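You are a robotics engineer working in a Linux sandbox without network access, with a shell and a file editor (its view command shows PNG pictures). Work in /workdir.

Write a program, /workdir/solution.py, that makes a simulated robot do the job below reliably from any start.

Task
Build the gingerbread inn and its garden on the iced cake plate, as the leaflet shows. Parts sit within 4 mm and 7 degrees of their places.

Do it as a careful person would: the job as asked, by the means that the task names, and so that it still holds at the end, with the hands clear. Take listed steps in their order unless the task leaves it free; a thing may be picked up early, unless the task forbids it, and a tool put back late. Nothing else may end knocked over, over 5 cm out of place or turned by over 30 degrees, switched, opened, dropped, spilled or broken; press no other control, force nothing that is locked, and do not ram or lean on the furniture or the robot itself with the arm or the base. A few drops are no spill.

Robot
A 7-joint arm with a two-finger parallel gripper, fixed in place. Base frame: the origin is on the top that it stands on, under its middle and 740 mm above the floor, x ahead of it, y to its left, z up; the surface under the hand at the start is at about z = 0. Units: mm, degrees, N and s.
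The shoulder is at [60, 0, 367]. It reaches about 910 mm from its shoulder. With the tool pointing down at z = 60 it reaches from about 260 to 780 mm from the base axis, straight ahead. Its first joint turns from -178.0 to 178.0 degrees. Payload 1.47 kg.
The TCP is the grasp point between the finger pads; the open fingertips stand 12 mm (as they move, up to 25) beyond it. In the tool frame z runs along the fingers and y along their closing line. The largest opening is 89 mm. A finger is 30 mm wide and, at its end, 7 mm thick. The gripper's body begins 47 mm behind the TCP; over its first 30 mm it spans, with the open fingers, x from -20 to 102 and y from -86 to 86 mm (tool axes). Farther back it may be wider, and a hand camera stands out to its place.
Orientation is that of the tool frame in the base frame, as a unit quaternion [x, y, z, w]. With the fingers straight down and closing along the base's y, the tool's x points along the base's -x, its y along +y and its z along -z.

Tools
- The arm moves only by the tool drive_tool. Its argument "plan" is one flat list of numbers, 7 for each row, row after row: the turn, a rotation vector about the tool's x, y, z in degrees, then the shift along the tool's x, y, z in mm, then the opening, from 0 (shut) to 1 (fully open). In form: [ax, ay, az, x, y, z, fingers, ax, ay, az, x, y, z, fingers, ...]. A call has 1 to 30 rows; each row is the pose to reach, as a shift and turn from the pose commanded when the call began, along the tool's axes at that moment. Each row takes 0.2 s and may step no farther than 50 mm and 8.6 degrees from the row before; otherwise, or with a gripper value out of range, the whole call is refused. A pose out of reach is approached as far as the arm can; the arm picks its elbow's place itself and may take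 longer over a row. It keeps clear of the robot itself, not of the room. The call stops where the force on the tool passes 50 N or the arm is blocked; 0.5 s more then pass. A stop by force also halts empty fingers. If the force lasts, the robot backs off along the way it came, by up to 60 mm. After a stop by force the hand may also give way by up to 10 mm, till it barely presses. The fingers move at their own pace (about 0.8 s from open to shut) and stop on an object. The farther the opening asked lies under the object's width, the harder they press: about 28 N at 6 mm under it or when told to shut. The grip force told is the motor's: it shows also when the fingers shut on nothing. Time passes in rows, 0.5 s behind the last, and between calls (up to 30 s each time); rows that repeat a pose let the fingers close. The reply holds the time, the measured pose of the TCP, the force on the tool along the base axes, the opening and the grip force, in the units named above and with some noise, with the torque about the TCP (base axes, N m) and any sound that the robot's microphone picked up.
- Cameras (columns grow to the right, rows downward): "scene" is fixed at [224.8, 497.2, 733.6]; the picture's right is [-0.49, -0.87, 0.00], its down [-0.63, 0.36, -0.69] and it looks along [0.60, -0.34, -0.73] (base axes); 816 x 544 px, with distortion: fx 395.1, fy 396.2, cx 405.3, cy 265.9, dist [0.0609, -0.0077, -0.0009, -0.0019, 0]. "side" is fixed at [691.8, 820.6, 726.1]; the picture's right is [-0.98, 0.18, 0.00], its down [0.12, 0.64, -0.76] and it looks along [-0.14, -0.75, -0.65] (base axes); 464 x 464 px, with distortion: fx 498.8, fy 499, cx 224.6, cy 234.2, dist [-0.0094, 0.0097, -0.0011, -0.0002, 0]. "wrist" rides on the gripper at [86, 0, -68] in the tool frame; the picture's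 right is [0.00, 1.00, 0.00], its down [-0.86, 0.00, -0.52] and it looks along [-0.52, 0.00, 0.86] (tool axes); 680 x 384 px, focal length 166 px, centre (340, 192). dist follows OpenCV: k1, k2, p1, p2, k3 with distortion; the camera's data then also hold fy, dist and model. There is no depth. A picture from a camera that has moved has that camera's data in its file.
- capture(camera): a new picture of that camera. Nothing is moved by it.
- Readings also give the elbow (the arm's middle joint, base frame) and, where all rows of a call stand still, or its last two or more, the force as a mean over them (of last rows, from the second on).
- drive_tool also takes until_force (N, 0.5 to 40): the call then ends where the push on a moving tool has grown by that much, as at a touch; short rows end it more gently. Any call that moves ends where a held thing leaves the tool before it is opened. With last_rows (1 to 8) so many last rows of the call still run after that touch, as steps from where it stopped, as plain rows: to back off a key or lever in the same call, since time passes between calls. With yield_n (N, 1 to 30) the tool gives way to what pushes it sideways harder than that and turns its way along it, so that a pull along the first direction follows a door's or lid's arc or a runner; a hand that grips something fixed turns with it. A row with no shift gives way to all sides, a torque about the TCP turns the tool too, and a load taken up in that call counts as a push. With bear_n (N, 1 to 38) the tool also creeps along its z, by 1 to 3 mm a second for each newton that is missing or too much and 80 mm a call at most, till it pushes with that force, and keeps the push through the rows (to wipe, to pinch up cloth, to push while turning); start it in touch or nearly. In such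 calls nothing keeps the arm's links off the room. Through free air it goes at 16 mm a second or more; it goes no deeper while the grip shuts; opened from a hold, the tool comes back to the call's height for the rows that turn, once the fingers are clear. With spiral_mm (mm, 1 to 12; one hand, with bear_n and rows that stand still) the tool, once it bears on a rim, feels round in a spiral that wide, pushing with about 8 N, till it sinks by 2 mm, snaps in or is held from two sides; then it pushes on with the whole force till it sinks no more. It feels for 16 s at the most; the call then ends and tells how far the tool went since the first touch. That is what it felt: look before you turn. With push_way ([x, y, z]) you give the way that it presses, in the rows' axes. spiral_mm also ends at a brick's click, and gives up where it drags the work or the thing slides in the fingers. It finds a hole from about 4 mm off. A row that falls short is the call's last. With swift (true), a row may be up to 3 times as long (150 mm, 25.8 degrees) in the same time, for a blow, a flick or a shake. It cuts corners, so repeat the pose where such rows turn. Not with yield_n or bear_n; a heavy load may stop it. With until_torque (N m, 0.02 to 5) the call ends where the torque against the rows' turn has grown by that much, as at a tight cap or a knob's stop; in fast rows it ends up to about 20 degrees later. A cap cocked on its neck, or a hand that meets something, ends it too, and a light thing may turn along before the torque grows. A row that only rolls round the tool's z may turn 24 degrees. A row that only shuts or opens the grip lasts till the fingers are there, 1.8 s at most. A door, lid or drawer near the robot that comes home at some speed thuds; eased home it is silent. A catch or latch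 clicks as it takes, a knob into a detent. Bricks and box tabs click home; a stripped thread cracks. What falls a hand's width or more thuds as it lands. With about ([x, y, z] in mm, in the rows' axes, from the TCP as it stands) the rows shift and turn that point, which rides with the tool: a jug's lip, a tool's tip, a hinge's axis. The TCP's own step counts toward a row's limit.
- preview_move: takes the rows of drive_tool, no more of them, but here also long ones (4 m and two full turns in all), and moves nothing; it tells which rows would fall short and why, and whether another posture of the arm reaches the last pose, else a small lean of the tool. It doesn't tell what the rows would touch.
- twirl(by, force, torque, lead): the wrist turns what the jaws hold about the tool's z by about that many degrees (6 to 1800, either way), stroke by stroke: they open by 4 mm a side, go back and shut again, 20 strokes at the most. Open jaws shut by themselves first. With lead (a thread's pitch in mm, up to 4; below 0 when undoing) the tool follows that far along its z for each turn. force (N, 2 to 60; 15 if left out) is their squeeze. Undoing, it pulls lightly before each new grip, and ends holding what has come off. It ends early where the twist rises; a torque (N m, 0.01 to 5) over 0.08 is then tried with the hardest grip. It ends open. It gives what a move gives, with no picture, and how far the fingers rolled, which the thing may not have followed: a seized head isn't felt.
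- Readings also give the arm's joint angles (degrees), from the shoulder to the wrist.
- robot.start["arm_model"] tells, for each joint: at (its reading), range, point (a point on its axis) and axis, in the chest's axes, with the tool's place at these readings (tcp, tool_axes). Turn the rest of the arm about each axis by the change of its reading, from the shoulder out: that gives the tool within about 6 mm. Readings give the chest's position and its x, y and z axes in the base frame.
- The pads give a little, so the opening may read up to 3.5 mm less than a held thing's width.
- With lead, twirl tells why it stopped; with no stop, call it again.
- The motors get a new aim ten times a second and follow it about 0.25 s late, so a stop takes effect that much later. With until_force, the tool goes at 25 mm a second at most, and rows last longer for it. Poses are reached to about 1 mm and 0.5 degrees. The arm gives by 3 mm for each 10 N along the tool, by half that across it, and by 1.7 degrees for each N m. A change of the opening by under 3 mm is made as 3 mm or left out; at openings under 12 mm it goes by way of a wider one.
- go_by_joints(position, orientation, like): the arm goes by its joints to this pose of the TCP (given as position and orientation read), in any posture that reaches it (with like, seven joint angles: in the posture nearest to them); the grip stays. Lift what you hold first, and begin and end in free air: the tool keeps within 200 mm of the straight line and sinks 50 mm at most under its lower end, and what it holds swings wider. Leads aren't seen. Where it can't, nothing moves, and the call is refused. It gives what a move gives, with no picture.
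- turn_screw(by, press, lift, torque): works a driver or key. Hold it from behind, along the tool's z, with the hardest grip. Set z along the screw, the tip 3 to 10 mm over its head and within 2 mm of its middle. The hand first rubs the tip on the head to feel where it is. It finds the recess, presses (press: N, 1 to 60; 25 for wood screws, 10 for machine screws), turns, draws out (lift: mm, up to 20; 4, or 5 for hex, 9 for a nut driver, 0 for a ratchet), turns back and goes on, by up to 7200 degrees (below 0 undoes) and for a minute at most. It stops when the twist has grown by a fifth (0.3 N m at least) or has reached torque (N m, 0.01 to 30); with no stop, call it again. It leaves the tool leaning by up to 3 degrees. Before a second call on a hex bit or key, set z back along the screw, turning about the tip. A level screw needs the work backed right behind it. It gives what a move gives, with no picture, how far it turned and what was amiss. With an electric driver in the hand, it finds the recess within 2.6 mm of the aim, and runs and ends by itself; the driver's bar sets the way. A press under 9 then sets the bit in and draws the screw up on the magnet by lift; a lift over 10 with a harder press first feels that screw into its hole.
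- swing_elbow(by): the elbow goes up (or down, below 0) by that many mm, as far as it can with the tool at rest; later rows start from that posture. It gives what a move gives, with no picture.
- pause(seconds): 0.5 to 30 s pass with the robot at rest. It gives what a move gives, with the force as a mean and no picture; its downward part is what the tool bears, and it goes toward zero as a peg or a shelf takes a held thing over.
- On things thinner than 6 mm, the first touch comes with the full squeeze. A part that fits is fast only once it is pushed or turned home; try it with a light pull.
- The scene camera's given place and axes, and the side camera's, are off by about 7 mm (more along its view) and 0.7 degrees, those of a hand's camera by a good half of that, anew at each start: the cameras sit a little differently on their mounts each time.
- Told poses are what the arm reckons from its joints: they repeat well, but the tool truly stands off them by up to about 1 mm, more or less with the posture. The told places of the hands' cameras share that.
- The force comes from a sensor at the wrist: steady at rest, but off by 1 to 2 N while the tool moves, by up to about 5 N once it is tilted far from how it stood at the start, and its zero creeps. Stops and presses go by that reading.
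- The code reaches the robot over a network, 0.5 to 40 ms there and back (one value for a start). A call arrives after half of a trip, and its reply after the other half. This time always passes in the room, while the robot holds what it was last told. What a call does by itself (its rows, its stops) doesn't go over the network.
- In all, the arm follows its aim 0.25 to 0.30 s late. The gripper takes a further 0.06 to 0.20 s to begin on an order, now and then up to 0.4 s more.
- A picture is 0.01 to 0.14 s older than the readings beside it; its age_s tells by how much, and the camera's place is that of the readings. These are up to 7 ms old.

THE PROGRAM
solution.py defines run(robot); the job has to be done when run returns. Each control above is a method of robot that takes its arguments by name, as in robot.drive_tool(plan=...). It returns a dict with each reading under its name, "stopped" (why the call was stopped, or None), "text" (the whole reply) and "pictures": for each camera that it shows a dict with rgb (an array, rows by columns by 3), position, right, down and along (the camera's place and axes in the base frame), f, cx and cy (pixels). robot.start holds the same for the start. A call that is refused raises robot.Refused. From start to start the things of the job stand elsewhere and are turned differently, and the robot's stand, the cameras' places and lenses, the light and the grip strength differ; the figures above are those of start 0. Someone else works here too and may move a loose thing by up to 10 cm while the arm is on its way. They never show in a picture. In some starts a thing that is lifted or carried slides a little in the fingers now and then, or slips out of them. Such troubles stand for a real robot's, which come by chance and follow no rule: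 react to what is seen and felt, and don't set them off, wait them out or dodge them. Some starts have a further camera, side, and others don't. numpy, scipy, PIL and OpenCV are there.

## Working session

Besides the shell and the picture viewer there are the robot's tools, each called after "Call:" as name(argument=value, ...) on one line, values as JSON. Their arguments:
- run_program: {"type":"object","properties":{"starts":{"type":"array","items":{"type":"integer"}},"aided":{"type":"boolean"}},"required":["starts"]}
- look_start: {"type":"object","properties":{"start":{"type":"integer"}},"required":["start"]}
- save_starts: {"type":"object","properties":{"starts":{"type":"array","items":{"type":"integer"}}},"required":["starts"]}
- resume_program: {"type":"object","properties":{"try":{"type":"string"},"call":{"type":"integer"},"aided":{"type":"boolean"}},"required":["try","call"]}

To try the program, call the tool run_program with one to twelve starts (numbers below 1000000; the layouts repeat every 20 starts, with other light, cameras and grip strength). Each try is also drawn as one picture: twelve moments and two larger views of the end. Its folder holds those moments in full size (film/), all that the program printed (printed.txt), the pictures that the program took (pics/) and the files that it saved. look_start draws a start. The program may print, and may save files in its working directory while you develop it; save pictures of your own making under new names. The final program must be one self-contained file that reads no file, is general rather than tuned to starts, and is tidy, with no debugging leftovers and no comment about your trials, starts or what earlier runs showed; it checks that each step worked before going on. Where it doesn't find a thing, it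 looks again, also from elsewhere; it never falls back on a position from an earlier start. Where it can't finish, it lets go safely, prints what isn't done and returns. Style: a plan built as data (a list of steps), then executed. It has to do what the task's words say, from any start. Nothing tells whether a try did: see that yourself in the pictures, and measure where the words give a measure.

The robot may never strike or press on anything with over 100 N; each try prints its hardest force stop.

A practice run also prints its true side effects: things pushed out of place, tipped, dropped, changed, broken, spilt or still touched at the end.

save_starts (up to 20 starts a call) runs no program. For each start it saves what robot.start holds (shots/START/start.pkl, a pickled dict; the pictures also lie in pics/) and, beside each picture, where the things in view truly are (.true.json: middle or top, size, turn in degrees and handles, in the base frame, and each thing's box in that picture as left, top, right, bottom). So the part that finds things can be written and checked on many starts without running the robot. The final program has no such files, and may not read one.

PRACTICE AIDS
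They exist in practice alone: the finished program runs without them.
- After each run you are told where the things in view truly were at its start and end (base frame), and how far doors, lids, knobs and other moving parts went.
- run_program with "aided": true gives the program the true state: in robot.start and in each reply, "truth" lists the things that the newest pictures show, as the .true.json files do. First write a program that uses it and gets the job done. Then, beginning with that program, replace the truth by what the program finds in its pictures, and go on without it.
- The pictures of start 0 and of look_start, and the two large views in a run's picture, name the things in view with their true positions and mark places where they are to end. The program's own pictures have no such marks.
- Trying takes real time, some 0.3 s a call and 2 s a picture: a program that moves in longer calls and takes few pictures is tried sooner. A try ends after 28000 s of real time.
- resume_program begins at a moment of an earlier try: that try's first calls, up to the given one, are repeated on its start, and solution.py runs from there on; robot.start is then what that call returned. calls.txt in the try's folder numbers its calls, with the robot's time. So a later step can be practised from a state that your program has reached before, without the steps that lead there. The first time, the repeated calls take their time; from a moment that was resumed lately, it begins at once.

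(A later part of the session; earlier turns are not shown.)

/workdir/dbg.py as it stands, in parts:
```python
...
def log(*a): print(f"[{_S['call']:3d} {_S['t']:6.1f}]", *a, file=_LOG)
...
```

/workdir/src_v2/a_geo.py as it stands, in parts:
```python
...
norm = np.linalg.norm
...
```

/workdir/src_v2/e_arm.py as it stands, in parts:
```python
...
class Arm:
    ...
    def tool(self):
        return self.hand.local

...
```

```bash
cd /workdir; sed -n 76,190p runs/018_start25/log.txt | sed 's/ J \[.*\]//' | cut -c1-220
```

```text
[ 55  141.8] DETOUR 2 direct 5 best 1 0.3s
[ 56  141.8]       truth-model: gable#4 [-3.9 -0.4  0.9] tilt 11/0 yaw -0
[ 56  141.8]   fit12 plate [-0.  -0.   0.  -0.2  0.3  0.1] (274, 289) 0.2s
[ 57  143.8]     drive n6 {'until_force': 4} at [  2.3  80.1 208.6] F [ 0.1 -0.2 -0.8] w 7.7 g 12.2  
[ 58  143.8]       truth-model: gable#4 [-4.4 -0.3  0.3] tilt 11/0 yaw -0
[ 58  143.8]   fit13 plate [-0.   0.  -0.1  0.1  0.2 -0.1] (282, 305) 0.2s
[ 59  145.2]     drive n3  at [  1.6  80.9 207.7] F [ 0.1 -0.1 -0.8] w 7.7 g 11.7  
[ 60  147.6]     drive n9 {'until_force': 4} at [  1.4  80.2 183. ] F [ 0.  -0.  -0.7] w 7.7 g 12.4 stopped in row 9: the force on the tool changed by as much as was aske 
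[ 61  148.8]     drive n22 {'until_force': 4.0} at [  1.2  79.9 182. ] F [-0.1 -0.3 -0.6] w 7.7 g 12.0 stopped in row 3: the force on the tool changed by as much as was aske 
[ 61  148.8] SEAT gable 0 39.5 [-1.2 -0.6]
[ 62  151.0]     drive n8 {'bear_n': 3, 'push_way': [-0.11633016591462964, -0.00396643722373382, 0.9932026781448111]} at [  1.   79.7 181.5] F [ 0.4 -0.   2.5] w 7.7 g 12.4  
[ 63  153.5]     drive n10 {'bear_n': 3, 'push_way': [-0.12190937188663843, -0.0018966211564192814, 0.9925394238388694], 'yield_n': 1} at [  1.1  79.8 181.3] F [ 0.3 -0.   2.3] w 7.7 g 12.3  
[ 64  154.9]     drive n4  at [  3.2  80.3 182.7] F [ 0.   0.1 -0.4] w 7.7 g 12.0  
[ 65  156.1]     drive n22 {'until_force': 4.0} at [  3.2  79.8 181.9] F [ 0.1 -0.1 -0.8] w 7.7 g 11.8 stopped in row 3: the force on the tool changed by as much as was aske 
[ 65  156.1] SEAT gable 1 39.4 [ 0.8 -0.7]
[ 66  157.4]     drive n4  at [  1.5  82.  185. ] F [ 0.3 -0.8 -0.6] w 7.7 g 11.7  
[ 67  159.0]     drive n23 {'until_force': 4.0} at [  1.7  82.  180.8] F [-0.  -0.4 -0.7] w 7.7 g 11.9 stopped in row 5: the force on the tool changed by as much as was aske 
[ 67  159.0] SEAT gable 2 38.3 [-0.7  1.5]
[ 68  160.3]     drive n4  at [  2.2  79.8 183.2] F [ 0.2  0.1 -0.9] w 7.7 g 11.7  
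[ 69  161.6]     drive n22 {'until_force': 4.0} at [  2.4  80.3 180.4] F [-0.  -0.1 -0.7] w 7.7 g 12.0 stopped in row 4: the force on the tool changed by as much as was aske 
[ 69  161.6] SEAT gable 3 37.9 [-0.  -0.2]
[ 70  163.0]     drive n4  at [  2.8  79.2 183. ] F [-0.1  0.3 -0.9] w 7.7 g 12.0  
[ 71  164.4]     drive n22 {'until_force': 4.0} at [  3.   79.6 179.9] F [ 0.1 -0.  -0.3] w 7.7 g 12.2 stopped in row 4: the force on the tool changed by as much as was aske 
[ 71  164.4] SEAT gable 4 37.4 [ 0.6 -0.9]
[ 71  164.4] !! TROUBLE in put the part didn't go home
[ 71  164.4] set_back
[ 72  166.5]     drive n8  at [  1.6  80.2 231.5] F [ 0.2  0.1 -0.8] w 7.7 g 11.7  
[ 73  170.7]     drive n18  at [-277.6   41.6  168. ] F [ 0.1 -0.  -0.7] w 7.7 g 12.8  
[ 74  175.5]     drive n22 {'until_force': 4.0} at [-277.8   41.4  132.9] F [ 0.1 -0.1 -1. ] w 7.7 g 12.8 stopped in row 21: the force on the tool changed by as much as was ask 
[ 74  175.5] SEAT gable 0 6.8 [ 0.1 -0.1]
[ 75  177.7]     drive n8 {'bear_n': 3, 'push_way': [-0.10801684049641251, 0.001116298051579764, 0.994148437632848]} at [-278.    41.5  132.5] F [ 1.2 -0.   2.6] w 7.7 g 12.5  
[ 76  180.2]     drive n10 {'bear_n': 3, 'push_way': [-0.11106644024538308, 0.004360409878528579, 0.9938034175212471], 'yield_n': 1} at [-277.7   41.5  132.4] F [ 1.3 -0.   2.7] w 7.7 g 12.1  
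[ 77  181.6]     drive n4  at [-275.6   41.3  132.9] F [ 0.1  0.2 -0.6] w 7.7 g 12.0  
[ 78  182.9]     drive n5 {'until_force': 4.0} at [-275.9   40.9  132.1] F [ 0.2 -0.1 -0.5] w 7.7 g 12.1 stopped in row 4: the force on the tool changed by as much as was aske 
[ 78  182.9] SEAT gable 1 6.0 [ 2.  -0.6]
[ 79  184.3]     drive n4  at [-279.1   43.5  134.8] F [ 0.3 -1.2 -0.7] w 7.7 g 12.3  
[ 80  185.8]     drive n6 {'until_force': 4.0} at [-280.3   42.8  132.1] F [ 0.3 -1.   0.7] w 8.0 g 11.7 stopped in row 5: the force on the tool changed by as much as was aske 
[ 80  185.8] SEAT gable 2 6.1 [-2.4  1.3]
[ 81  187.2]     drive n4  at [-277.2   39.6  134.7] F [ 0.1 -0.  -0.5] w 8.0 g 12.1  
[ 82  188.7]     drive n6 {'until_force': 4.0} at [-277.5   39.7  131.8] F [0.4 0.3 0.5] w 7.7 g 12.3 stopped in row 5: the force on the tool changed by as much as was aske 
[ 82  188.7] SEAT gable 3 5.7 [ 0.4 -1.8]
[ 83  190.1]     drive n4  at [-275.4   41.   133.9] F [-0.  -0.1 -0.8] w 7.7 g 12.0  
[ 84  191.7]     drive n6 {'until_force': 4.0} at [-275.7   40.7  131. ] F [-0.2 -0.1  0.2] w 7.7 g 11.3 stopped in row 5: the force on the tool changed by as much as was aske 
[ 84  191.7] SEAT gable 4 4.9 [ 2.1 -0.7]
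[ 85  193.0]     drive n3  at [-275.8   40.6  131. ] F [ 0.3 -0.   0.3] w 15.2 g 0.1  
[ 86  195.4]     drive n9  at [-275.7   41.2  186.2] F [ 0.1 -0.2  0.1] w 15.2 g 0.1  
[ 86  195.4] pick gable#4 c2 tool[  0.    6.    0.    2.5   0.  112. ]
[ 87  197.6]     drive n8  at [-277.5   40.7  189.8] F [ 0.1 -0.2  0. ] w 50.4 g 0.1  
[ 88  197.6]       truth-model: wall#1 [-1.1 -8.3 -0.1] tilt 16/0 yaw 0 ; gable#4 [5.1 0.8 0.5] tilt 0/0 yaw 0
[ 88  197.6]   fit14 gable#4 [-0.   0.   0.   1.8 -0.4  0. ] (95, 103) 0.1s
[ 89  199.2]     drive n4  at [-276.1   41.3  171.1] F [0.2 0.1 0.1] w 22.4 g 0.1  
[ 90  202.3]     drive n13 {'until_force': 5} at [-275.9   40.9  125.5] F [ 0.3 -0.   0.5] w 22.4 g 0.0  
[ 90  202.3] SHARES 95/103 roo:0.81 roo:0.76 gab*:0.87 gab:0.88
[ 91  203.9]     drive n3  at [-276.    41.   125.3] F [0.4 0.1 0.4] w 7.7 g 12.2  
[ 92  206.1]     drive n8  at [-276.4   41.1  170.6] F [ 0.3 -0.  -0.6] w 7.7 g 12.8  
[ 92  206.1] put gable@[ 0.  80.5] c2 tool[  0.    6.    0.    2.5   0.  112. ]
[ 93  210.3]     drive n18  at [  2.3  80.9 230.4] F [ 0.4 -0.2 -0.6] w 7.7 g 12.3  
[ 94  210.3]       truth-model: wall#1 [-1.1 -8.3 -0.1] tilt 16/0 yaw 0 ; gable#4 [ 3.   0.2 -0. ] tilt 0/0 yaw 1
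[ 94  210.3]   fit15 plate [-0.   0.  -0.  -0.2  0.1 -0.1] (263, 288) 0.2s
[ 95  212.3]     drive n6 {'until_force': 4} at [  2.6  80.9 207.7] F [-0.  -0.1 -0.6] w 7.7 g 12.6  
[ 96  212.3]       truth-model: wall#1 [-1.  -8.1 -0. ] tilt 16/0 yaw 0 ; gable#4 [ 3.   0.8 -0.4] tilt 0/0 yaw -0
[ 96  212.3]   fit16 plate [-0.  -0.1  0.1 -0.1  0.   0.1] (277, 310) 0.2s
[ 97  213.8]     drive n3  at [  2.1  80.5 206.7] F [ 0.1  0.1 -0.6] w 7.7 g 11.9  
[ 98  216.2]     drive n9 {'until_force': 4} at [  2.3  80.5 177.5] F [ 0.   0.  -0.6] w 7.7 g 11.8  
[ 99  218.0]     drive n19 {'until_force': 4.0} at [  2.2  80.2 171.2] F [ 0.4 -0.  -0.5] w 7.7 g 12.5 stopped in row 6: the force on the tool changed by as much as was aske 
[ 99  218.0] SEAT gable 0 29.5 [-0.3 -0.3]
[100  220.1]     drive n8 {'bear_n': 3, 'push_way': [-0.11670251613225953, 0.006302836276324347, 0.9931469161122507]} at [  2.2  80.2 169.9] F [-0.1  0.   2.4] w 7.7 g 12.5  
[101  222.7]     drive n10 {'bear_n': 3, 'push_way': [-0.11738071299589331, 0.004425836722239736, 0.9930771270077083], 'yield_n': 1} at [  2.6  80.5 169.9] F [-0.3 -0.1  1.2] w 7.7 g 12.1  
[102  224.1]     drive n4  at [  3.3  80.2 171.9] F [ 0.1  0.1 -0.2] w 7.7 g 12.5  
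[103  225.2]     drive n17 {'until_force': 4.0} at [  2.9  80.1 171.4] F [-0.1  0.  -0.4] w 7.7 g 12.1 stopped in row 3: the force on the tool changed by as much as was aske 
[103  225.2] SEAT gable 1 29.7 [ 0.5 -0.4]
[104  226.6]     drive n4  at [  1.7  81.6 174.1] F [ 0.2 -0.9 -0.7] w 7.7 g 12.5  
[105  228.1]     drive n18 {'until_force': 4.0} at [  1.3  81.5 170. ] F [ 0.3 -0.2 -0.4] w 7.7 g 12.3 stopped in row 5: the force on the tool changed by as much as was aske 
[105  228.1] SEAT gable 2 28.3 [-1.2  1. ]
[106  229.4]     drive n4  at [  2.9  79.  172.8] F [ 0.1  0.2 -0.5] w 7.7 g 13.0  
[107  230.7]     drive n17 {'until_force': 4.0} at [  2.8  78.9 171.3] F [ 0.1  0.2 -0.4] w 7.7 g 12.6 stopped in row 4: the force on the tool changed by as much as was aske 
[107  230.7] SEAT gable 3 29.6 [ 0.3 -1.6]
[108  232.0]     drive n4  at [  2.7  81.9 173.9] F [ 0.  -1.1 -0.3] w 7.7 g 12.5  
[109  233.5]     drive n18 {'until_force': 4.0} at [  2.7  81.9 169.6] F [ 0.4 -0.6 -0.6] w 7.7 g 12.7 stopped in row 5: the force on the tool changed by as much as was aske 
[109  233.5] SEAT gable 4 27.9 [0.3 1.4]
[109  233.5] !! TROUBLE in put the part didn't go home
[109  233.5] set_back
[110  235.9]     drive n9  at [  2.8  80.4 229.9] F [ 0.1  0.1 -0.5] w 7.7 g 12.8  
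[111  240.1]     drive n18  at [-275.6   40.9  167.7] F [ 0.3 -0.1 -0.5] w 7.7 g 12.1  
[112  245.3]     drive n23 {'until_force': 4.0} at [-276.    40.8  127.4] F [-0.8 -0.1  2.9] w 7.7 g 12.5  
[112  245.3] SEAT gable 0 2.0 [-0.5 -0.4]
[113  246.6]     drive n3  at [-274.9   41.4  125.1] F [ 0.2 -0.4  0.2] w 15.2 g 0.1  
[114  249.0]     drive n9  at [-275.9   41.5  181.6] F [ 0.2 -0.1  0.1] w 15.2 g 0.1  
[114  249.0] pick gable#4 c2 tool[  0.    6.    0.    2.5   0.  112. ]
[115  251.2]     drive n8  at [-275.9   41.3  189.4] F [ 0.3 -0.2  0.2] w 50.4 g 0.1  
[116  251.2]       truth-model: wall#1 [-1.  -7.9 -0.1] tilt 16/0 yaw 0
[116  251.2]   fit17 gable#4 [ 0.  -0.   0.2  2.8  0.  -0. ] (99, 99) 0.1s
[117  252.8]     drive n4  at [-272.5   41.   170.9] F [ 0.2 -0.1  0.2] w 22.4 g 0.2  
[118  256.0]     drive n13 {'until_force': 5} at [-273.    41.4  126.1] F [ 0.1 -0.3  0.5] w 22.4 g 0.0  
[118  256.0] SHARES 99/99 roo:0.83 roo:0.80 gab*:0.89 gab:0.89
[119  257.5]     drive n3  at [-273.    41.4  126. ] F [ 0.2 -0.5  0.3] w 7.7 g 13.2  
[120  259.5]     drive n7  at [-272.5   41.6  170.8] F [ 0.4 -0.2 -0.8] w 7.7 g 12.3  
[120  259.5] put gable@[ 0.  80.5] c2 tool[  0.    6.    0.    2.5   0.  112. ]
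[121  263.7]     drive n18  at [  2.5  80.  229.6] F [ 0.3 -0.2 -0.6] w 7.7 g 12.4  
[122  263.7]       truth-model: wall#1 [-1.  -7.9 -0.1] tilt 16/0 yaw 0 ; gable#4 [0.3 0.8 0.3] tilt 0/0 yaw 0
[122  263.7]   fit18 plate [ 0.  -0.  -0.  -0.  -0.2 -0.2] (258, 281) 0.2s
[123  265.7]     drive n6 {'until_force': 4} at [  2.3  79.6 207.5] F [ 0.1 -0.3 -0.8] w 7.7 g 12.9  
[124  265.7]       truth-model: wall#1 [-1.2 -7.8  0.1] tilt 16/0 yaw 0 ; gable#4 [-0.4  0.3  0.5] tilt 0/0 yaw 0
[124  265.7]   fit19 plate [-0.   0.  -0.   0.2 -0.   0.1] (279, 304) 0.2s
[125  267.1]     drive n3  at [  1.9  79.5 207.7] F [ 0.1 -0.2 -0.8] w 7.7 g 12.4  
[126  269.4]     drive n9 {'until_force': 4} at [  2.2  81.1 178. ] F [ 0.3 -0.1 -0.8] w 7.7 g 11.8  
[127  271.2]     drive n19 {'until_force': 4.0} at [  1.8  80.6 170.8] F [ 0.4 -0.3 -0.9] w 7.7 g 12.2 stopped in row 6: the force on the tool changed by as much as was aske 
[127  271.2] SEAT gable 0 28.5 [-0.3  0.1]
[128  273.4]     drive n8 {'bear_n': 3, 'push_way': [-0.10804119171762255, 0.0013570449245919234, 0.9941454920288624]} at [  2.6  81.  169.5] F [ 0.1 -0.3  1.3] w 7.7 g 12.5  
[129  276.0]     drive n10 {'bear_n': 3, 'push_way': [-0.11431578399771103, 0.0015466464982362635, 0.9934432592823798], 'yield_n': 1} at [  2.   80.9 168.9] F [ 0.  -0.2  2.3] w 7.7 g 12.2  
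[130  277.3]     drive n4  at [  2.9  80.7 170.6] F [0.1 0.5 0.7] w 7.7 g 12.5  
[131  278.8]     drive n16 {'until_force': 4.0} at [  2.7  80.3 167.1] F [-0.  -0.1  1.3] w 7.7 g 12.4 stopped in row 5: the force on the tool changed by as much as was aske 
[131  278.8] SEAT gable 1 24.8 [ 0.6 -0.2]
[132  280.3]     drive n4  at [  2.7  81.9 169.3] F [ 0.4  0.  -0.7] w 7.7 g 12.5  
[133  281.6]     drive n15 {'until_force': 4.0} at [  2.4  80.8 167. ] F [0.5 0.3 0.6] w 7.7 g 12.6 stopped in row 4: the force on the tool changed by as much as was aske 
```

```bash
cd /workdir; cat > sl.py <<'E'
import re,sys,glob,numpy as np
for d in sorted(sum((glob.glob(f'runs/{a}*') for a in sys.argv[1:]),[])):
    held=None;last=None
    try: L=open(d+'/log.txt').readlines()
    except: continue
    for l in L:
        t=l[13:].strip()
        if m:=re.match(r'pick (.*?#\d+) c\d+ tool(.*)',t): held=m[1];tool=m[2];input_=False
        if t.startswith('put'): input_=True;n=0
        if t.startswith(('SEAT','set_back','!!')): input_=False
        if t.startswith('truth-model') and held and input_:
            for s in t[12:].split(';'):
                if m:=re.match(r'\s*'+held+r' \[(.*?)\] tilt (\d+)/(\d+) yaw (\S+)',s):
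                    e=np.array(m[1].split(),float)
                    if np.linalg.norm(e)>2 or abs(int(m[2])-int(m[3]))>1: print(d[5:],l[:12],s,tool)
E
python3 sl.py 013 014 015 016 017 018; python3 st.py 018
```

```text
013_start0 [124  260.1]  roof#3 [-0.6  0.4 -7.8] tilt 41/40 yaw 1 [ -9.4  -0.  179.8  -2.5  -0.  101.5]
013_start0 [126  262.0]  roof#3 [-0.8  0.9 -7.9] tilt 41/40 yaw 1 [ -9.4  -0.  179.8  -2.5  -0.  101.5]
013_start0 [393  726.9]  stick#13 [-2.5 -0.3  3.4] tilt 2/1 yaw 0 [ 0.  -0.   0.  -0.   0.  65.7]
013_start0 [395  728.9]  stick#13 [-6.1  0.4  4.9] tilt 1/0 yaw 0 [ 0.  -0.   0.  -0.   0.  65.7]
013_start0 [420  773.6]  stick#14 [-20.4  18.3 -47.3] tilt 90/0 yaw 43  [ 0.  -0.   0.  -0.   0.  65.7]
013_start0 [422  775.7]  stick#14 [-20.7  18.7 -25.8] tilt 107/0 yaw -68  [ 0.  -0.   0.  -0.   0.  65.7]
013_start1 [ 56  100.7]  gable#4 [-0.7  0.4  1.4] tilt 2/0 yaw 0 [  0.   -0.    0.   -0.    0.  124.1]
013_start1 [ 58  102.6]  gable#4 [-1.2  0.3  1.9] tilt 2/0 yaw 0 [  0.   -0.    0.   -0.    0.  124.1]
013_start1 [ 84  151.5]  gable#5 [ 0.4 -0.6  0.8] tilt 2/0 yaw -0  [  0.   -0.  180.    0.   -0.  124.1]
013_start1 [ 86  153.4]  gable#5 [0.8 0.2 1.7] tilt 2/0 yaw -0  [  0.   -0.  180.    0.   -0.  124.1]
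013_start10 [ 59  127.8]  gable#4 [-0.2  0.7  2.4] tilt 2/0 yaw 0 [  0.    6.    0.    2.5   0.  124. ]
013_start10 [ 75  156.3]  gable#5 [-1.   1.1  3.4] tilt 2/0 yaw 0 [  0.   -0.    0.   -0.    0.  124.1]
013_start10 [ 77  158.2]  gable#5 [-0.6  1.4  3.1] tilt 2/0 yaw 0 [  0.   -0.    0.   -0.    0.  124.1]
013_start10 [ 93  189.4]  roof#2 [ 0.3 -0.4  3.4] tilt 48/48 yaw -1 [-28.2  -0.  177.8  -1.5  -0.  100.4]
013_start10 [ 95  191.4]  roof#2 [-0.4 -0.3  6.5] tilt 47/48 yaw -2 [-28.2  -0.  177.8  -1.5  -0.  100.4]
013_start10 [111  218.9]  roof#3 [0.6 0.4 3.7] tilt 40/40 yaw 0 [  0.   12.    0.    5.1   0.  101.1]
013_start10 [113  220.8]  roof#3 [-0.   0.5  3.5] tilt 40/40 yaw 0 [  0.   12.    0.    5.1   0.  101.1]
013_start10 [384  671.5]  stick#14 [-2.3  1.4  2.7] tilt 2/0 yaw 0 [ 0.  -0.   0.  -0.   0.  65.7]
013_start10 [386  673.4]  stick#14 [-2.4  1.3  3.3] tilt 2/0 yaw 0 [ 0.  -0.   0.  -0.   0.  65.7]
013_start11 [ 41   77.8]  wall#1 [-1.8 -0.3  5.1] tilt 1/0 yaw -0 [ 0.  -0.   0.  -0.   0.  65.6]
013_start11 [114  208.8]  roof#3 [1.6 0.3 3.9] tilt 40/40 yaw 1 [  0.   -0.  180.    0.   -0.  101.6]
013_start11 [116  210.7]  roof#3 [2.1 0.3 4.2] tilt 40/40 yaw 1 [  0.   -0.  180.    0.   -0.  101.6]
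013_start11 [380  636.0]  stick#14 [-1.2  0.4  2.5] tilt 0/0 yaw -45 [ 0.  -0.   0.  -0.   0.  65.7]
013_start12 [ 59  141.5]  gable#4 [0.6 0.5 1.8] tilt 2/0 yaw -0 [  0.    6.    0.    2.5   0.  124. ]
013_start12 [ 93  203.5]  roof#2 [ 1.1 -0.1  2.1] tilt 47/48 yaw -2 [-28.2  -0.  177.8  -7.5  -0.  100.4]
013_start12 [ 95  205.5]  roof#2 [ 1.4 -0.   6.1] tilt 47/48 yaw -2 [-28.2  -0.  177.8  -7.5  -0.  100.4]
013_start12 [111  233.9]  roof#3 [1.3 0.3 2.5] tilt 40/40 yaw 1  [-18.8  -0.  179.   -5.1  -0.  101.1]
013_start12 [113  235.8]  roof#3 [1.4 0.2 2. ] tilt 40/40 yaw 1  [-18.8  -0.  179.   -5.1  -0.  101.1]
013_start12 [190  359.9]  pointed fir#8 [ 1.2 -0.1  2.8] tilt 1/0 yaw -0 [  0.   -0.  180.    0.   -0.  101.9]
013_start12 [192  361.8]  pointed fir#8 [2.  0.2 3.1] tilt 1/0 yaw -0 [  0.   -0.  180.    0.   -0.  101.9]
013_start13 [ 24   50.8]  wall#0 [-3.4 -0.6  2.3] tilt 1/0 yaw -0  [ 0.  -0.   0.  -0.   0.  65.6]
013_start13 [ 29   57.8]  wall#0 [-3.2 -0.5  4.1] tilt 4/0 yaw 0  [ 0.  -0.   0.  -0.   0.  65.6]
013_start13 [ 39   75.9]  wall#1 [-2.  -0.4  2.4] tilt 1/0 yaw 0  [ 0.  -0.   0.  -0.   0.  65.6]
013_start13 [ 41   77.8]  wall#1 [-2.2 -0.4  2.4] tilt 1/0 yaw 0  [ 0.  -0.   0.  -0.   0.  65.6]
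013_start13 [ 89  162.6]  gable#4 [-1.7  0.2  3.4] tilt 2/0 yaw 0 [  0.   -0.    0.   -0.    0.  124.1]
013_start13 [115  212.9]  gable#4 [-0.7 -0.3  2.8] tilt 2/0 yaw -0  [  0.   -0.    0.   -0.    0.  124.1]
013_start13 [117  214.8]  gable#4 [-0.5 -0.2  1.7] tilt 2/0 yaw -0  [  0.   -0.    0.   -0.    0.  124.1]
013_start13 [135  250.5]  gable#5 [-0.8  0.3 -7.1] tilt 0/0 yaw 0  [  0.   -0.    0.   -0.    0.  124.1]
013_start13 [137  252.3]  gable#5 [-0.8 -0.3 -0.4] tilt 2/0 yaw 0  [  0.   -0.    0.   -0.    0.  124.1]
013_start13 [173  312.2]  roof#3 [3.8 0.6 1.2] tilt 40/40 yaw 0  [  0.   -0.  180.    0.   -0.  101.6]
013_start13 [179  321.1]  roof#3 [3.5 0.6 1.7] tilt 50/50 yaw 0  [  0.   -0.  180.    0.   -0.  101.6]
013_start13 [233  405.3]  split fir#7 [-2.  -1.1  2.4] tilt 1/0 yaw 0 [ 0.  -0.   0.  -0.   0.  79.1]
013_start13 [235  407.2]  split fir#7 [-2.3 -0.1  2.9] tilt 1/0 yaw 0 [ 0.  -0.   0.  -0.   0.  79.1]
013_start13 [255  446.2]  pointed fir#8 [-1.1 -0.3  2.8] tilt 0/0 yaw 0 [  0.   -0.    0.   -0.    0.  101.9]
013_start13 [257  448.1]  pointed fir#8 [-3.6 -0.5  5.1] tilt 2/0 yaw -0  [  0.   -0.    0.   -0.    0.  101.9]
013_start13 [290  507.5]  pointed fir#9 [ 315.6   -1.  -136.5] tilt 121/0 yaw 0  [  0.   -0.    0.   -0.    0.  101.9]
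013_start13 [292  509.4]  pointed fir#9 [ 315.8   -1.4 -120.4] tilt 121/0 yaw 0  [  0.   -0.    0.   -0.    0.  101.9]
013_start13 [298  522.4]  pointed fir#9 [316.8  -1.4 -38.7] tilt 121/0 yaw 0  [  0.   -0.    0.   -0.    0.  101.9]
013_start14 [ 39   77.2]  wall#1 [-1.5  0.1  2.5] tilt 3/0 yaw 0 [ 0.  -0.   0.  -0.   0.  65.6]
013_start14 [ 41   79.1]  wall#1 [-1.3 -0.2  3.2] tilt 3/0 yaw 0 [ 0.  -0.   0.  -0.   0.  65.6]
013_start14 [ 77  142.3]  gable#5 [ 0.4 -0.4  3.2] tilt 0/1 yaw 0  [  0.   -0.  180.    0.   -0.  124.1]
013_start14 [113  202.6]  roof#3 [ 1.7 -0.3  6. ] tilt 40/40 yaw 0  [  0.   -0.  180.    0.   -0.  101.6]
013_start14 [115  204.5]  roof#3 [1.  0.2 5.7] tilt 40/40 yaw -1  [  0.   -0.  180.    0.   -0.  101.6]
013_start14 [387  655.1]  stick#14 [-2.3 -0.3  1.6] tilt 1/0 yaw -15 [ 0.  -0.   0.  -0.   0.  65.7]
013_start14 [389  657.1]  stick#14 [-2.6 -0.2  1.2] tilt 0/0 yaw -15 [ 0.  -0.   0.  -0.   0.  65.7]
013_start2 [ 75  139.3]  gable#5 [ 0.7 -0.7  3. ] tilt 0/0 yaw 0 [  0.   -0.  180.    0.   -0.  124.1]
013_start2 [ 77  141.3]  gable#5 [ 0.6 -1.   3.6] tilt 0/0 yaw 0 [  0.   -0.  180.    0.   -0.  124.1]
013_start2 [147  266.3]  split fir#6 [-2.   0.7 -0.3] tilt 0/0 yaw 0 [ 0.  -0.   0.  -0.   0.  79.1]
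013_start4 [ 39   77.4]  wall#1 [-2.3  0.2  2. ] tilt 1/0 yaw -0  [ 0.  -0.   0.  -0.   0.  65.6]
013_start4 [ 41   79.3]  wall#1 [-2.6  0.1  2.1] tilt 1/0 yaw -0  [ 0.  -0.   0.  -0.   0.  65.6]
013_start4 [ 74  134.3]  gable#5 [-0.5  0.2  5.8] tilt 2/0 yaw 1  [  0.   -0.    0.   -0.    0.  124.1]
013_start4 [ 76  136.3]  gable#5 [-0.2  0.5  5.4] tilt 2/0 yaw -0  [  0.   -0.    0.   -0.    0.  124.1]
013_start4 [120  217.2]  roof#2 [ 0.6 -1.1  3.7] tilt 48/48 yaw 1 [  0.   -0.  180.    0.   -0.  101.6]
013_start4 [122  219.1]  roof#2 [ 1.3 -0.3  4. ] tilt 48/48 yaw 1 [  0.   -0.  180.    0.   -0.  101.6]
013_start4 [138  246.7]  roof#3 [ 1.8 -0.1  4.7] tilt 40/40 yaw -1  [  0.   -0.  180.    0.   -0.  101.6]
013_start4 [140  248.7]  roof#3 [ 2.2 -0.3  3.9] tilt 40/41 yaw -0  [  0.   -0.  180.    0.   -0.  101.6]
013_start4 [227  385.8]  pointed fir#8 [ 2.3  0.8 -1.5] tilt 1/0 yaw -0 [  0.   -0.    0.   -0.    0.  101.9]
013_start5 [ 58  171.3]  wall#1 [ 3.4 -0.2  4.8] tilt 1/0 yaw 0  [ 0.  30.   0.  48.2  0.  59.4]
013_start5 [ 75  199.6]  gable#4 [ 0.1 -0.4  3.9] tilt 2/1 yaw 0  [  0.    6.    0.    2.5   0.  124. ]
013_start5 [103  247.9]  gable#4 [-0.4  0.2  4.5] tilt 3/1 yaw 0  [  0.   -0.    0.   -0.    0.  124.1]
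013_start5 [129  295.1]  gable#5 [-0.9  0.1  2.8] tilt 2/0 yaw 0  [  0.   -0.    0.   -0.    0.  124.1]
013_start5 [129  295.1]  gable#5 [-16.4  90.9 -67. ] tilt 13/0 yaw -1  [  0.   -0.    0.   -0.    0.  124.1]
013_start5 [131  297.1]  gable#5 [-0.3  0.   7.5] tilt 1/0 yaw 0  [  0.   -0.    0.   -0.    0.  124.1]
013_start5 [131  297.1]  gable#5 [-15.4  90.8 -52.4] tilt 13/0 yaw -1  [  0.   -0.    0.   -0.    0.  124.1]
013_start5 [157  345.8]  gable#5 [ -1.2  -5.7 -81.4] tilt 6/0 yaw 0  [  0.   -0.    0.   -0.    0.  124.1]
013_start5 [159  347.8]  gable#5 [ -0.2  -4.9 -66.3] tilt 6/0 yaw 0  [  0.   -0.    0.   -0.    0.  124.1]
013_start5 [185  394.5]  gable#5 [  0.7  -4.2 -81.9] tilt 6/0 yaw 0  [  0.   -0.    0.   -0.    0.  124.1]
013_start5 [187  396.4]  gable#5 [  0.3  -5.3 -65.7] tilt 6/0 yaw 0  [  0.   -0.    0.   -0.    0.  124.1]
013_start5 [301  604.8]  split fir#6 [ 2.1 -0.2  2. ] tilt 2/0 yaw 0  [  0.   -0.  180.    0.   -0.   79.1]
013_start5 [303  606.7]  split fir#6 [2.  0.2 2.4] tilt 1/0 yaw 0  [  0.   -0.  180.    0.   -0.   79.1]
013_start5 [335  664.4]  split fir#7 [ -35.7 -244.2  -10.2] tilt 15/0 yaw -0  [  0.   -0.  180.    0.   -0.   79.1]
013_start5 [337  666.4]  split fir#7 [ -32.8 -244.8    4. ] tilt 15/0 yaw 0  [  0.   -0.  180.    0.   -0.   79.1]
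013_start5 [342  673.9]  split fir#7 [ -33.3 -244.1   18.1] tilt 15/0 yaw 0  [  0.   -0.  180.    0.   -0.   79.1]
013_start5 [356  698.3]  pointed fir#8 [-2.7  0.1  4.1] tilt 1/0 yaw -0 [ 0.  -0.   0.  -0.   0.  98.9]
013_start5 [358  700.2]  pointed fir#8 [-3.2 -0.1  3.7] tilt 2/1 yaw 0 [ 0.  -0.   0.  -0.   0.  98.9]
013_start5 [390  765.0]  pointed fir#9 [ 247.5  -53.9 -100.7] tilt 69/0 yaw -1 [  0.   -0.  180.    0.   -0.  101.9]
013_start5 [392  766.9]  pointed fir#9 [246.5 -52.5 -86.5] tilt 69/0 yaw -1 [  0.   -0.  180.    0.   -0.  101.9]
013_start5 [424  825.5]  pointed fir#9 [ 247.6  -53.2 -100.8] tilt 69/0 yaw -2 [  0.   -0.  180.  -21.   -0.   79.4]
013_start5 [426  827.4]  pointed fir#9 [247.4 -52.9 -84.3] tilt 69/0 yaw -2 [  0.   -0.  180.  -21.   -0.   79.4]
013_start5 [432  840.5]  pointed fir#9 [246.8 -53.4  -3.5] tilt 69/0 yaw -2 [  0.   -0.  180.  -21.   -0.   79.4]
013_start6 [ 58  108.8]  gable#4 [ 0.2 -0.5  3.7] tilt 2/0 yaw -0 [  0.   -0.    0.   -0.    0.  124.1]
013_start6 [ 60  110.7]  gable#4 [ 0.3 -0.5  3.4] tilt 2/0 yaw -0 [  0.   -0.    0.   -0.    0.  124.1]
013_start6 [ 86  157.6]  gable#4 [-0.4  0.   3.4] tilt 3/0 yaw 1 [  0.   -0.    0.   -0.    0.  124.1]
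013_start6 [ 88  159.5]  gable#4 [-0.4 -0.5  3.3] tilt 3/0 yaw 1 [  0.   -0.    0.   -0.    0.  124.1]
013_start6 [132  236.5]  gable#5 [-0.   0.3  4.7] tilt 0/0 yaw 1 [  0.   -0.  180.    0.   -0.  124.1]
013_start6 [134  238.4]  gable#5 [0.4 0.8 8.1] tilt 2/0 yaw 1 [  0.   -0.  180.    0.   -0.  124.1]
013_start6 [169  301.5]  roof#3 [1.9 0.1 4. ] tilt 40/40 yaw -1 [  0.   -0.  180.    0.   -0.  101.6]
013_start6 [171  303.4]  roof#3 [ 1.  -0.1  3.8] tilt 40/40 yaw -1 [  0.   -0.  180.    0.   -0.  101.6]
013_start6 [229  393.6]  split fir#7 [-1.4  0.5  3.1] tilt 1/0 yaw 0 [ 0.  12.   0.   5.1  0.  78.6]
013_start7 [ 23   50.8]  wall#0 [-2.3  0.1  1.9] tilt 1/0 yaw 0 [ 0.  -0.   0.  -0.   0.  65.6]
013_start7 [ 25   52.7]  wall#0 [-2.8 -0.2  1.9] tilt 1/0 yaw 0 [ 0.  -0.   0.  -0.   0.  65.6]
013_start7 [ 44   84.8]  wall#1 [-3.1  0.1  6.7] tilt 2/0 yaw 0  [ 0.  -0.   0.  -0.   0.  65.6]
013_start7 [ 82  153.4]  gable#5 [-1.   0.7  6.2] tilt 1/0 yaw 0 [  0.   -0.    0.   -0.    0.  124.1]
013_start7 [ 99  187.8]  roof#2 [-3.7 -0.4 -2. ] tilt 48/48 yaw -2  [  0.   -0.    0.   -0.    0.  101.6]
013_start7 [101  189.6]  roof#2 [-3.6  0.2 -1.6] tilt 48/48 yaw -2  [  0.   -0.    0.   -0.    0.  101.6]
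013_start7 [107  198.3]  roof#2 [-4.2 -0.8  0. ] tilt 50/50 yaw -1  [  0.   -0.    0.   -0.    0.  101.6]
013_start7 [117  217.1]  roof#3 [2.7 0.3 1.3] tilt 40/40 yaw 0  [  0.   -0.  180.    0.   -0.  101.6]
013_start7 [119  218.9]  roof#3 [2.8 0.1 1.6] tilt 40/40 yaw 0  [  0.   -0.  180.    0.   -0.  101.6]
013_start7 [230  390.6]  pointed fir#9 [ 2.2 -0.1  2.5] tilt 0/0 yaw 0 [  0.   -0.  180.    0.   -0.  101.9]
013_start7 [232  392.4]  pointed fir#9 [1.8 0.6 2.5] tilt 1/0 yaw 0 [  0.   -0.  180.    0.   -0.  101.9]
013_start7 [371  623.4]  stick#13 [-1.8 -0.5  2.2] tilt 1/0 yaw -45 [ 0.  -0.   0.  -0.   0.  65.7]
016_start0 [ 25   62.1]  wall#0 [-0.8  0.3 -5.9] tilt 0/0 yaw 0 [  0.  -42.    0.  -16.3   0.   56.4]
016_start0 [ 27   64.0]  wall#0 [-1.1 -0.1 -6.2] tilt 1/0 yaw 0 [  0.  -42.    0.  -16.3   0.   56.4]
016_start19 [ 41   92.2]  wall#1 [1.1 0.5 2.2] tilt 1/0 yaw 1  [-46.6  -0.  173.9 -66.2  -0.   44.4]
016_start5 [205  390.3]  pointed fir#9 [ 2.9 -0.1 -0.2] tilt 1/1 yaw -0 [ 0.  -0.   0.  21.   0.  77.9]
017_start24 [ 84  179.3]  roof#2 [-0.5  0.4 -3.8] tilt 48/48 yaw -0 [ 0.  -0.   0.  -0.   0.  89.6]
017_start24 [ 86  181.2]  roof#2 [ 0.1  0.2 -3.4] tilt 48/48 yaw -0 [ 0.  -0.   0.  -0.   0.  89.6]
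017_start32 [ 23   62.9]  wall#0 [-0.   0.2 -5. ] tilt 0/0 yaw 1 [  0.  -42.    0.  -16.3   0.   56.4]
017_start32 [ 25   64.8]  wall#0 [ 0.2  0.3 -4.8] tilt 0/0 yaw 1 [  0.  -42.    0.  -16.3   0.   56.4]
017_start38 [ 67  136.9]  gable#5 [ 0.8  0.5 -6.1] tilt 0/0 yaw 0 [  0.   -0.  180.    0.   -0.  115.1]
017_start38 [ 69  138.8]  gable#5 [ 0.4 -0.4 -5.9] tilt 0/0 yaw 0 [  0.   -0.  180.    0.   -0.  115.1]
017_start38 [348  664.0]  sign#12 [-0.3 -0.5 -4.7] tilt 1/0 yaw 0 [-37.4  -0.  176.1  -9.9  -0.   56. ]
017_start38 [350  666.0]  sign#12 [ 0.1 -0.2 -4.9] tilt 1/0 yaw 0 [-37.4  -0.  176.1  -9.9  -0.   56. ]
018_start22 [ 36   82.3]  wall#1 [-0.2  0.3 -9.4] tilt 0/0 yaw 0 [  0.   -0.  180.    0.   -0.   68.6]
018_start22 [ 38   84.3]  wall#1 [-0.2  0.5 -8.7] tilt 0/0 yaw 0 [  0.   -0.  180.    0.   -0.   68.6]
018_start22 [ 83  162.5]  wall#1 [ 0.3  0.8 -5. ] tilt 0/0 yaw 0 [  0.   -0.  180.    0.   -0.   68.6]
018_start22 [ 85  164.5]  wall#1 [ 0.1  0.6 -4.5] tilt 0/0 yaw 1 [  0.   -0.  180.    0.   -0.   68.6]
018_start22 [112  219.1]  wall#1 [ 0.6  0.5 -4.8] tilt 0/0 yaw 0 [  0.   -0.  180.    0.   -0.   68.6]
018_start22 [114  221.1]  wall#1 [ 0.1  0.3 -4.2] tilt 0/0 yaw 0 [  0.   -0.  180.    0.   -0.   68.6]
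018_start22 [139  271.2]  wall#1 [-1.   0.6 -3.1] tilt 0/0 yaw 0 [  0.   -0.  180.    0.   -0.   68.6]
018_start22 [141  273.2]  wall#1 [-0.7  0.4 -3.4] tilt 0/0 yaw 1 [  0.   -0.  180.    0.   -0.   68.6]
018_start22 [473  894.0]  fence#10 [-0.5  0.5 -2.6] tilt 0/0 yaw 0 [ 0.  -0.   0.  -0.   0.  38.6]
018_start22 [475  896.0]  fence#10 [-0.6 -0.1 -2.8] tilt 0/0 yaw 0 [ 0.  -0.   0.  -0.   0.  38.6]
018_start23 [ 21   53.7]  wall#0 [  0.3   1.  -25.6] tilt 2/0 yaw -0 [  0.   -0.  180.    0.   -0.   50.6]
018_start23 [474  892.6]  sign#12 [ 0.3  0.8 -4.8] tilt 0/0 yaw 1 [ -9.4  -0.  179.8  -2.5  -0.   58. ]
018_start23 [476  894.7]  sign#12 [ 0.1  0.2 -4.6] tilt 0/0 yaw 0 [ -9.4  -0.  179.8  -2.5  -0.   58. ]
018_start25 [ 56  141.8]  gable#4 [-3.9 -0.4  0.9] tilt 11/0 yaw -0 [ -9.4  -0.  179.8  -2.5  -0.  112. ]
018_start25 [ 58  143.8]  gable#4 [-4.4 -0.3  0.3] tilt 11/0 yaw -0 [ -9.4  -0.  179.8  -2.5  -0.  112. ]
018_start25 [ 94  210.3]  gable#4 [ 3.   0.2 -0. ] tilt 0/0 yaw 1 [  0.    6.    0.    2.5   0.  112. ]
018_start25 [ 96  212.3]  gable#4 [ 3.   0.8 -0.4] tilt 0/0 yaw -0 [  0.    6.    0.    2.5   0.  112. ]
018_start27 [108  236.3]  roof#3 [ 0.2 -0.2 -6.1] tilt 40/40 yaw 0 [  0.   -0.  180.    0.   -0.   95.6]
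018_start28 [349  648.1]  fence#11 [-0.3  0.2 -3. ] tilt 1/0 yaw -0 [ 0.  -0.   0.  -0.   0.  38.6]
018_start28 [351  650.1]  fence#11 [ 0.4  0.  -2.3] tilt 1/0 yaw -0 [ 0.  -0.   0.  -0.   0.  38.6]
018_start32 [ 23   63.5]  wall#0 [  0.4   0.  -21.3] tilt 1/0 yaw -0 [  0.  -42.    0.  -16.3   0.   56.4]
018_start32 [ 72  157.3]  wall#1 [  5.   -0.9 -31.2] tilt 2/0 yaw 1 [ 0.  24.   0.  63.9  0.  54.5]
018_start32 [106  218.6]  wall#1 [-1.   0.1 -2.1] tilt 2/0 yaw -0 [-37.4  -0.  176.1 -63.9  -0.   51.5]
018_start32 [108  220.6]  wall#1 [-0.8  0.4 -2.2] tilt 2/0 yaw -0 [-37.4  -0.  176.1 -63.9  -0.   51.5]
018_start32 [265  526.6]  pointed fir#8 [2.2 0.5 0.3] tilt 0/1 yaw -0 [ 0.  -0.   0.  21.   0.  77.9]
018_start32 [267  528.5]  pointed fir#8 [ 2.3 -0.2  0. ] tilt 0/1 yaw -0 [ 0.  -0.   0.  21.   0.  77.9]
018_start35 [ 69  148.4]  gable#5 [-0.2 -0.2 -3. ] tilt 0/0 yaw 0 [  0.   -0.  180.    0.   -0.  115.1]
018_start35 [ 71  150.3]  gable#5 [ 0.2 -0.4 -3. ] tilt 0/0 yaw 0 [  0.   -0.  180.    0.   -0.  115.1]
018_start36 [ 23   65.8]  wall#0 [1.8 0.7 0.6] tilt 0/0 yaw 0 [ 64.5   0.  168.   58.3  -0.   50.4]
018_start36 [182  362.1]  pointed fir#8 [ 2.1  0.  -0.4] tilt 1/0 yaw 0 [ 0.  -0.   0.  21.   0.  77.9]
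start22 wall 9.8 9.6 9.7 9.8 9.6 ; wall 9.0 9.0 9.2 9.1 9.3 9.5 9.6 9.4 9.9 10.1 ; wall 5.0 4.9 4.9 5.1 4.8 ; wall 4.2 4.3 4.2 4.8 4.2 ; wall 3.5 3.4 3.5 3.4 3.4 ; yellow gumdrop 3.7 3.5 1.7 2.8 2.4 1.6 2.5 3.0 2.5 3.2 2.8 3.3 3.6 3.6 2.1 ; fence 2.8 3.1 3.0 3.0 2.9
start23 wall 30.0 29.3 29.7 29.7 29.7 29.7 30.2 30.2 30.6 30.5 ; gable 5.3 5.3 5.4 5.5 5.2 ; gable 8.8 8.6 8.6 9.8 9.1 9.1 9.6 9.2 9.3 9.2 ; yellow gumdrop 2.7 3.8 3.0 2.5 2.9 2.9 3.5 2.5 4.3 1.7 2.5 3.0 4.9 3.9 4.5 ; yellow gumdrop 2.1 2.7 2.9 3.7 1.7 3.3 3.0 2.6 4.2 2.8 3.3 1.8 3.7 3.4 1.3 ; yellow gumdrop 2.0 0.9 ; sign 4.5 4.7 4.4 4.5 4.7
start25 gable 39.5 39.4 38.3 37.9 37.4 ; gable 6.8 6.0 6.1 5.7 4.9 ; gable 29.5 29.7 28.3 29.6 27.9 ; gable 28.5 24.8 24.7 24.7 24.4 ; gable 28.9 27.3 25.4 26.0 25.1 ; gable 29.5 30.0 29.9 30.0 29.9 ; gable 29.3 29.8 29.4 29.4 29.7
start26 yellow gumdrop 2.3 3.0 3.4 2.7 2.3 3.0 3.1 2.6 2.9 2.2 2.8 2.5 2.9 2.7 2.4 ; yellow gumdrop 2.3 1.4 1.3 2.4 1.4 2.2 2.1 1.1
start27 roof 6.6 6.5 7.4 7.0 6.8 6.8 6.6 6.9 6.8 7.0 ; pointed fir 37.7 0.0 ; purple gumdrop 1.4 0.9 ; yellow gumdrop 1.8 1.8 1.5 2.3 2.2 2.9 2.0 0.1
start28 purple gumdrop 2.4 2.2 3.3 2.0 3.0 1.6 1.8 3.6 3.8 1.3 3.7 1.4 2.4 2.9 0.8 ; yellow gumdrop 1.8 1.2 ; red gumdrop 1.6 1.6 1.4 1.6 1.4 1.2 ; fence 3.8 3.8 3.6 4.1 3.7
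start31 purple gumdrop 1.8 1.1 ; yellow gumdrop 2.1 2.6 1.6 2.8 2.0 1.2
start32 wall 25.1 25.0 25.1 25.5 25.6 25.5 25.6 26.0 26.2 26.1 ; wall 29.3 29.2 29.3 29.6 29.7 29.3 29.4 29.8 29.4 29.4 ; purple gumdrop 2.4 1.4 1.8 1.3 ; yellow gumdrop 1.6 2.9 1.9 3.7 2.7 1.0 ; red gumdrop 2.2 -0.3
start35 gable 3.0 3.3 2.9 2.9 2.8 ; gable 9.0 9.0 9.6 9.1 9.0 9.1 9.5 9.0 9.0 9.1 ; gable 29.6 0.4 ; purple gumdrop 2.7 2.4 2.1 1.0 ; yellow gumdrop 1.3 1.9 1.8 3.5 1.0
start36 pointed fir 23.8 23.6 0.1 ; orange gumdrop 2.6 2.4 3.0 3.1 2.2 3.8 2.3 2.6 2.6 2.6 4.5 2.7 1.7 2.7 2.2 ; orange gumdrop 2.8 2.7 3.4 3.3 1.5 2.9 2.5 2.5 1.7 2.6 2.2 1.8 1.7 3.0 1.8 ; orange gumdrop 1.8 1.5 2.6 2.9 1.5 2.4 2.0 2.6 1.8 1.3 1.6 2.9 2.2 1.5 1.5
```

```bash
cd /workdir; cat runs/018_start36/printed.txt; grep -n "pick orange" runs/018_start36/log.txt; n=$(grep -n "pick orange" runs/018_start36/log.txt | head -1 | cut -d: -f1); sed -n "$n,+75p" runs/018_start36/log.txt | sed 's/ J \[.*\]//; s/: the force on the tool.*//' | grep -v SEAT | cut -c1-200
```

```text
Step 8, gumdrop: the part didn't go home.
Step 8, gumdrop: the part didn't go home.
Step 8, gumdrop: the part didn't go home.
304:[218  427.4] pick orange gumdrop#17 c7 tool[ 0.   6.   0.  -0.4  0.  32.1]
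371:[264  512.8] pick orange gumdrop#17 c7 tool[ 0.   6.   0.  -0.4  0.  32.1]
438:[310  596.5] pick orange gumdrop#17 c7 tool[ 0.   6.   0.  -0.4  0.  32.1]
505:[356  680.2] pick orange gumdrop#17 c7 tool[ 0.   6.   0.  -0.4  0.  32.1]
[218  427.4] pick orange gumdrop#17 c7 tool[ 0.   6.   0.  -0.4  0.  32.1]
[219  432.6]     drive n20  at [ -79.2 -170.6   86.5] F [0.1 0.1 0.1] w 49.6 g 0.0  
[220  432.6]   fit47 orange gumdrop#17 [ 0.  -0.  -0.  -0.   0.5 -0. ] (26, 26) 0.1s
[221  434.1]     drive n4  at [ -80.7 -169.8   67.5] F [ 0.1 -0.   0.1] w 31.6 g 0.0  
[222  436.1]     drive n7 {'until_force': 5} at [ -80.5 -169.5   46.3] F [0.1 0.1 0.2] w 31.6 g 0.0  
[222  436.1] SHARES 26/26 yel:0.78 ora*:0.80 red:0.84
[223  437.4]     drive n3  at [ -80.4 -169.6   46.3] F [0.  0.  0.2] w 16.3 g 3.7  
[224  439.2]     drive n6  at [ -81.1 -169.4   81.2] F [ 0.2  0.1 -0. ] w 16.3 g 3.3  
[224  439.2] put gumdrop@[ 85.  -57.5] c7 tool[ 0.   6.   0.  -0.4  0.  32.1]
[225  444.0]     drive n21  at [ 85.7 -58.1  94.7] F [ 0.   0.3 -0. ] w 16.3 g 3.5  
[226  444.0]   fit48 plate [-0.   0.  -0.1  0.4  0.4 -0.1] (185, 192) 0.2s
[227  446.0]     drive n6 {'until_force': 4} at [ 85.  -57.5  72.4] F [ 0.2 -0.2  0.1] w 16.3 g 3.8  
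[228  446.0]   fit49 plate [ 0.   0.  -0.  -0.2 -0.6  0.3] (165, 176) 0.2s
[229  447.4]     drive n3  at [ 85.6 -57.8  71.3] F [ 0.1  0.1 -0.1] w 16.3 g 3.7  
[230  449.9]     drive n11 {'until_force': 2.0} at [ 85.2 -58.4  64.8] F [0.5 0.2 0.5] w 16.3 g 3.6 stopped in row 10
[231  451.2]     drive n4  at [ 86.4 -57.3  67.3] F [-0.1 -0.1  0. ] w 16.3 g 4.0  
[232  452.8]     drive n7 {'until_force': 2.0} at [ 86.1 -57.6  64.6] F [0.2 0.5 0.7] w 16.3 g 3.6 stopped in row 5
[233  454.2]     drive n4  at [ 84.5 -57.3  66.7] F [0.1 0.2 0.1] w 16.3 g 3.7  
[234  455.6]     drive n6 {'until_force': 2.0} at [ 84.7 -57.6  65.2] F [0.4 0.1 0.3] w 16.3 g 4.2 stopped in row 4
[235  457.0]     drive n4  at [ 85.4 -58.9  68.6] F [0.2 0.  0.1] w 16.3 g 4.0  
[236  458.4]     drive n7 {'until_force': 2.0} at [ 85.3 -59.2  65.3] F [0.3 0.3 0.3] w 16.3 g 3.5 stopped in row 5
[237  459.8]     drive n4  at [ 85.8 -56.6  68.6] F [ 0.1  0.1 -0. ] w 16.3 g 3.8  
[238  461.5]     drive n7 {'until_force': 2.0} at [ 85.7 -57.4  64.4] F [0.7 0.2 0.3] w 16.3 g 3.6 stopped in row 6
[239  462.9]     drive n4  at [ 84.4 -57.3  67. ] F [0.1 0.1 0.1] w 16.3 g 3.8  
[240  464.2]     drive n6 {'until_force': 2.0} at [ 84.5 -57.6  66. ] F [0.7 0.1 0.4] w 16.3 g 3.5 stopped in row 4
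[241  465.6]     drive n4  at [ 86.9 -58.6  68.1] F [-0.1 -0.1  0.1] w 16.3 g 3.5  
[242  467.5]     drive n8 {'until_force': 2.0} at [ 85.9 -57.6  64.5] F [0.5 0.4 0.5] w 16.3 g 3.6 stopped in row 7
[243  468.9]     drive n4  at [ 85.3 -57.   66.8] F [ 0.2  0.1 -0. ] w 16.3 g 3.6  
[244  470.5]     drive n6 {'until_force': 2.0} at [ 85.2 -56.9  64.8] F [ 0.4  0.2 -0.1] w 16.3 g 3.7 stopped in row 5
[245  471.8]     drive n4  at [ 84.5 -58.7  68.1] F [ 0.1 -0.  -0. ] w 16.3 g 3.8  
[246  473.6]     drive n7 {'until_force': 2.0} at [ 84.7 -59.   64.8] F [ 0.1  0.1 -0. ] w 16.3 g 4.0 stopped in row 6
[247  474.9]     drive n4  at [ 87.  -57.4  67.7] F [-0.1  0.1 -0. ] w 16.3 g 4.0  
[248  476.5]     drive n7 {'until_force': 2.0} at [ 86.7 -57.5  64.8] F [-0.5 -0.   0.2] w 16.3 g 3.3 stopped in row 5
[249  477.9]     drive n4  at [ 84.1 -57.2  67.2] F [ 0.1  0.3 -0. ] w 16.3 g 3.9  
[250  479.0]     drive n7 {'until_force': 2.0} at [ 84.2 -57.3  66.7] F [0.4 0.2 0.3] w 16.3 g 3.4 stopped in row 3
[251  480.4]     drive n4  at [ 85.8 -59.2  68.9] F [ 0.   0.1 -0.2] w 16.3 g 3.8  
[252  482.2]     drive n8 {'until_force': 2.0} at [ 85.7 -59.2  64.9] F [-0.1  0.1 -0. ] w 16.3 g 3.9 stopped in row 7
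[253  483.6]     drive n4  at [ 86.7 -56.   68.1] F [ 0.1  0.2 -0.1] w 16.3 g 3.5  
[254  485.6]     drive n7 {'until_force': 2.0} at [ 86.  -56.7  63.9] F [-0.2 -0.4  0.5] w 16.3 g 3.8 stopped in row 7
[255  486.9]     drive n4  at [ 84.3 -57.4  66.7] F [ 0.   0.3 -0. ] w 16.3 g 3.3  
[256  488.5]     drive n6 {'until_force': 2.0} at [ 84.5 -57.6  64.9] F [0.9 0.5 0.4] w 16.3 g 3.9 stopped in row 5
[257  489.8]     drive n4  at [ 86.9 -56.3  67.1] F [0.1 0.2 0.1] w 16.3 g 3.7  
[258  491.8]     drive n7 {'until_force': 2.0} at [ 86.2 -56.8  64.4] F [-0.2 -0.2  0.5] w 16.3 g 3.4 stopped in row 7
[258  491.8] !! TROUBLE in put the part didn't go home
[258  491.8] set_back
[259  493.5]     drive n6  at [ 85.1 -57.5  93.8] F [ 0.1  0.1 -0. ] w 16.3 g 3.2  
[260  499.0]     drive n24  at [ -80.6 -168.4   88.7] F [0.1 0.2 0.1] w 16.3 g 3.9  
[261  505.5]     drive n30 {'until_force': 2.0} at [ -80.5 -168.9   59.4] F [0.1 0.2 0.3] w 16.3 g 3.1  
[262  509.0]     drive n14 {'until_force': 2.0} at [ -80.7 -169.6   46.6] F [-0.3 -0.2  1.5] w 16.3 g 3.4  
[263  510.4]     drive n3  at [ -80.5 -169.1   45.8] F [-0.   0.2  0.2] w 25.2 g 0.0  
[264  512.8]     drive n9  at [ -80.6 -169.8  101.3] F [0.1 0.3 0.1] w 25.2 g 0.1  
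[264  512.8] pick orange gumdrop#17 c7 tool[ 0.   6.   0.  -0.4  0.  32.1]
[265  515.6]     drive n10  at [ -80.4 -169.5   85.5] F [-0.2  0.5 -0. ] w 49.9 g 0.1  
[266  515.6]   fit50 orange gumdrop#17 [ 0.  -0.   0.  -0.5  0.2 -0. ] (28, 28) 0.1s
[267  517.2]     drive n4  at [ -81.1 -168.9   66.8] F [0.1 0.5 0.1] w 31.9 g 0.1  
[268  519.1]     drive n7 {'until_force': 5} at [ -80.8 -169.4   45.7] F [0.1 0.3 0.1] w 31.9 g 0.0  
[268  519.1] SHARES 28/28 yel:0.79 ora*:0.83 red:0.85
[269  520.7]     drive n3  at [ -80.8 -169.3   45.7] F [0.  0.3 0.3] w 17.2 g 3.4  
[270  522.4]     drive n6  at [ -81.4 -169.4   81. ] F [ 0.1  0.3 -0.1] w 17.2 g 3.5  
[270  522.4] put gumdrop@[ 85.  -57.5] c7 tool[ 0.   6.   0.  -0.4  0.  32.1]
```

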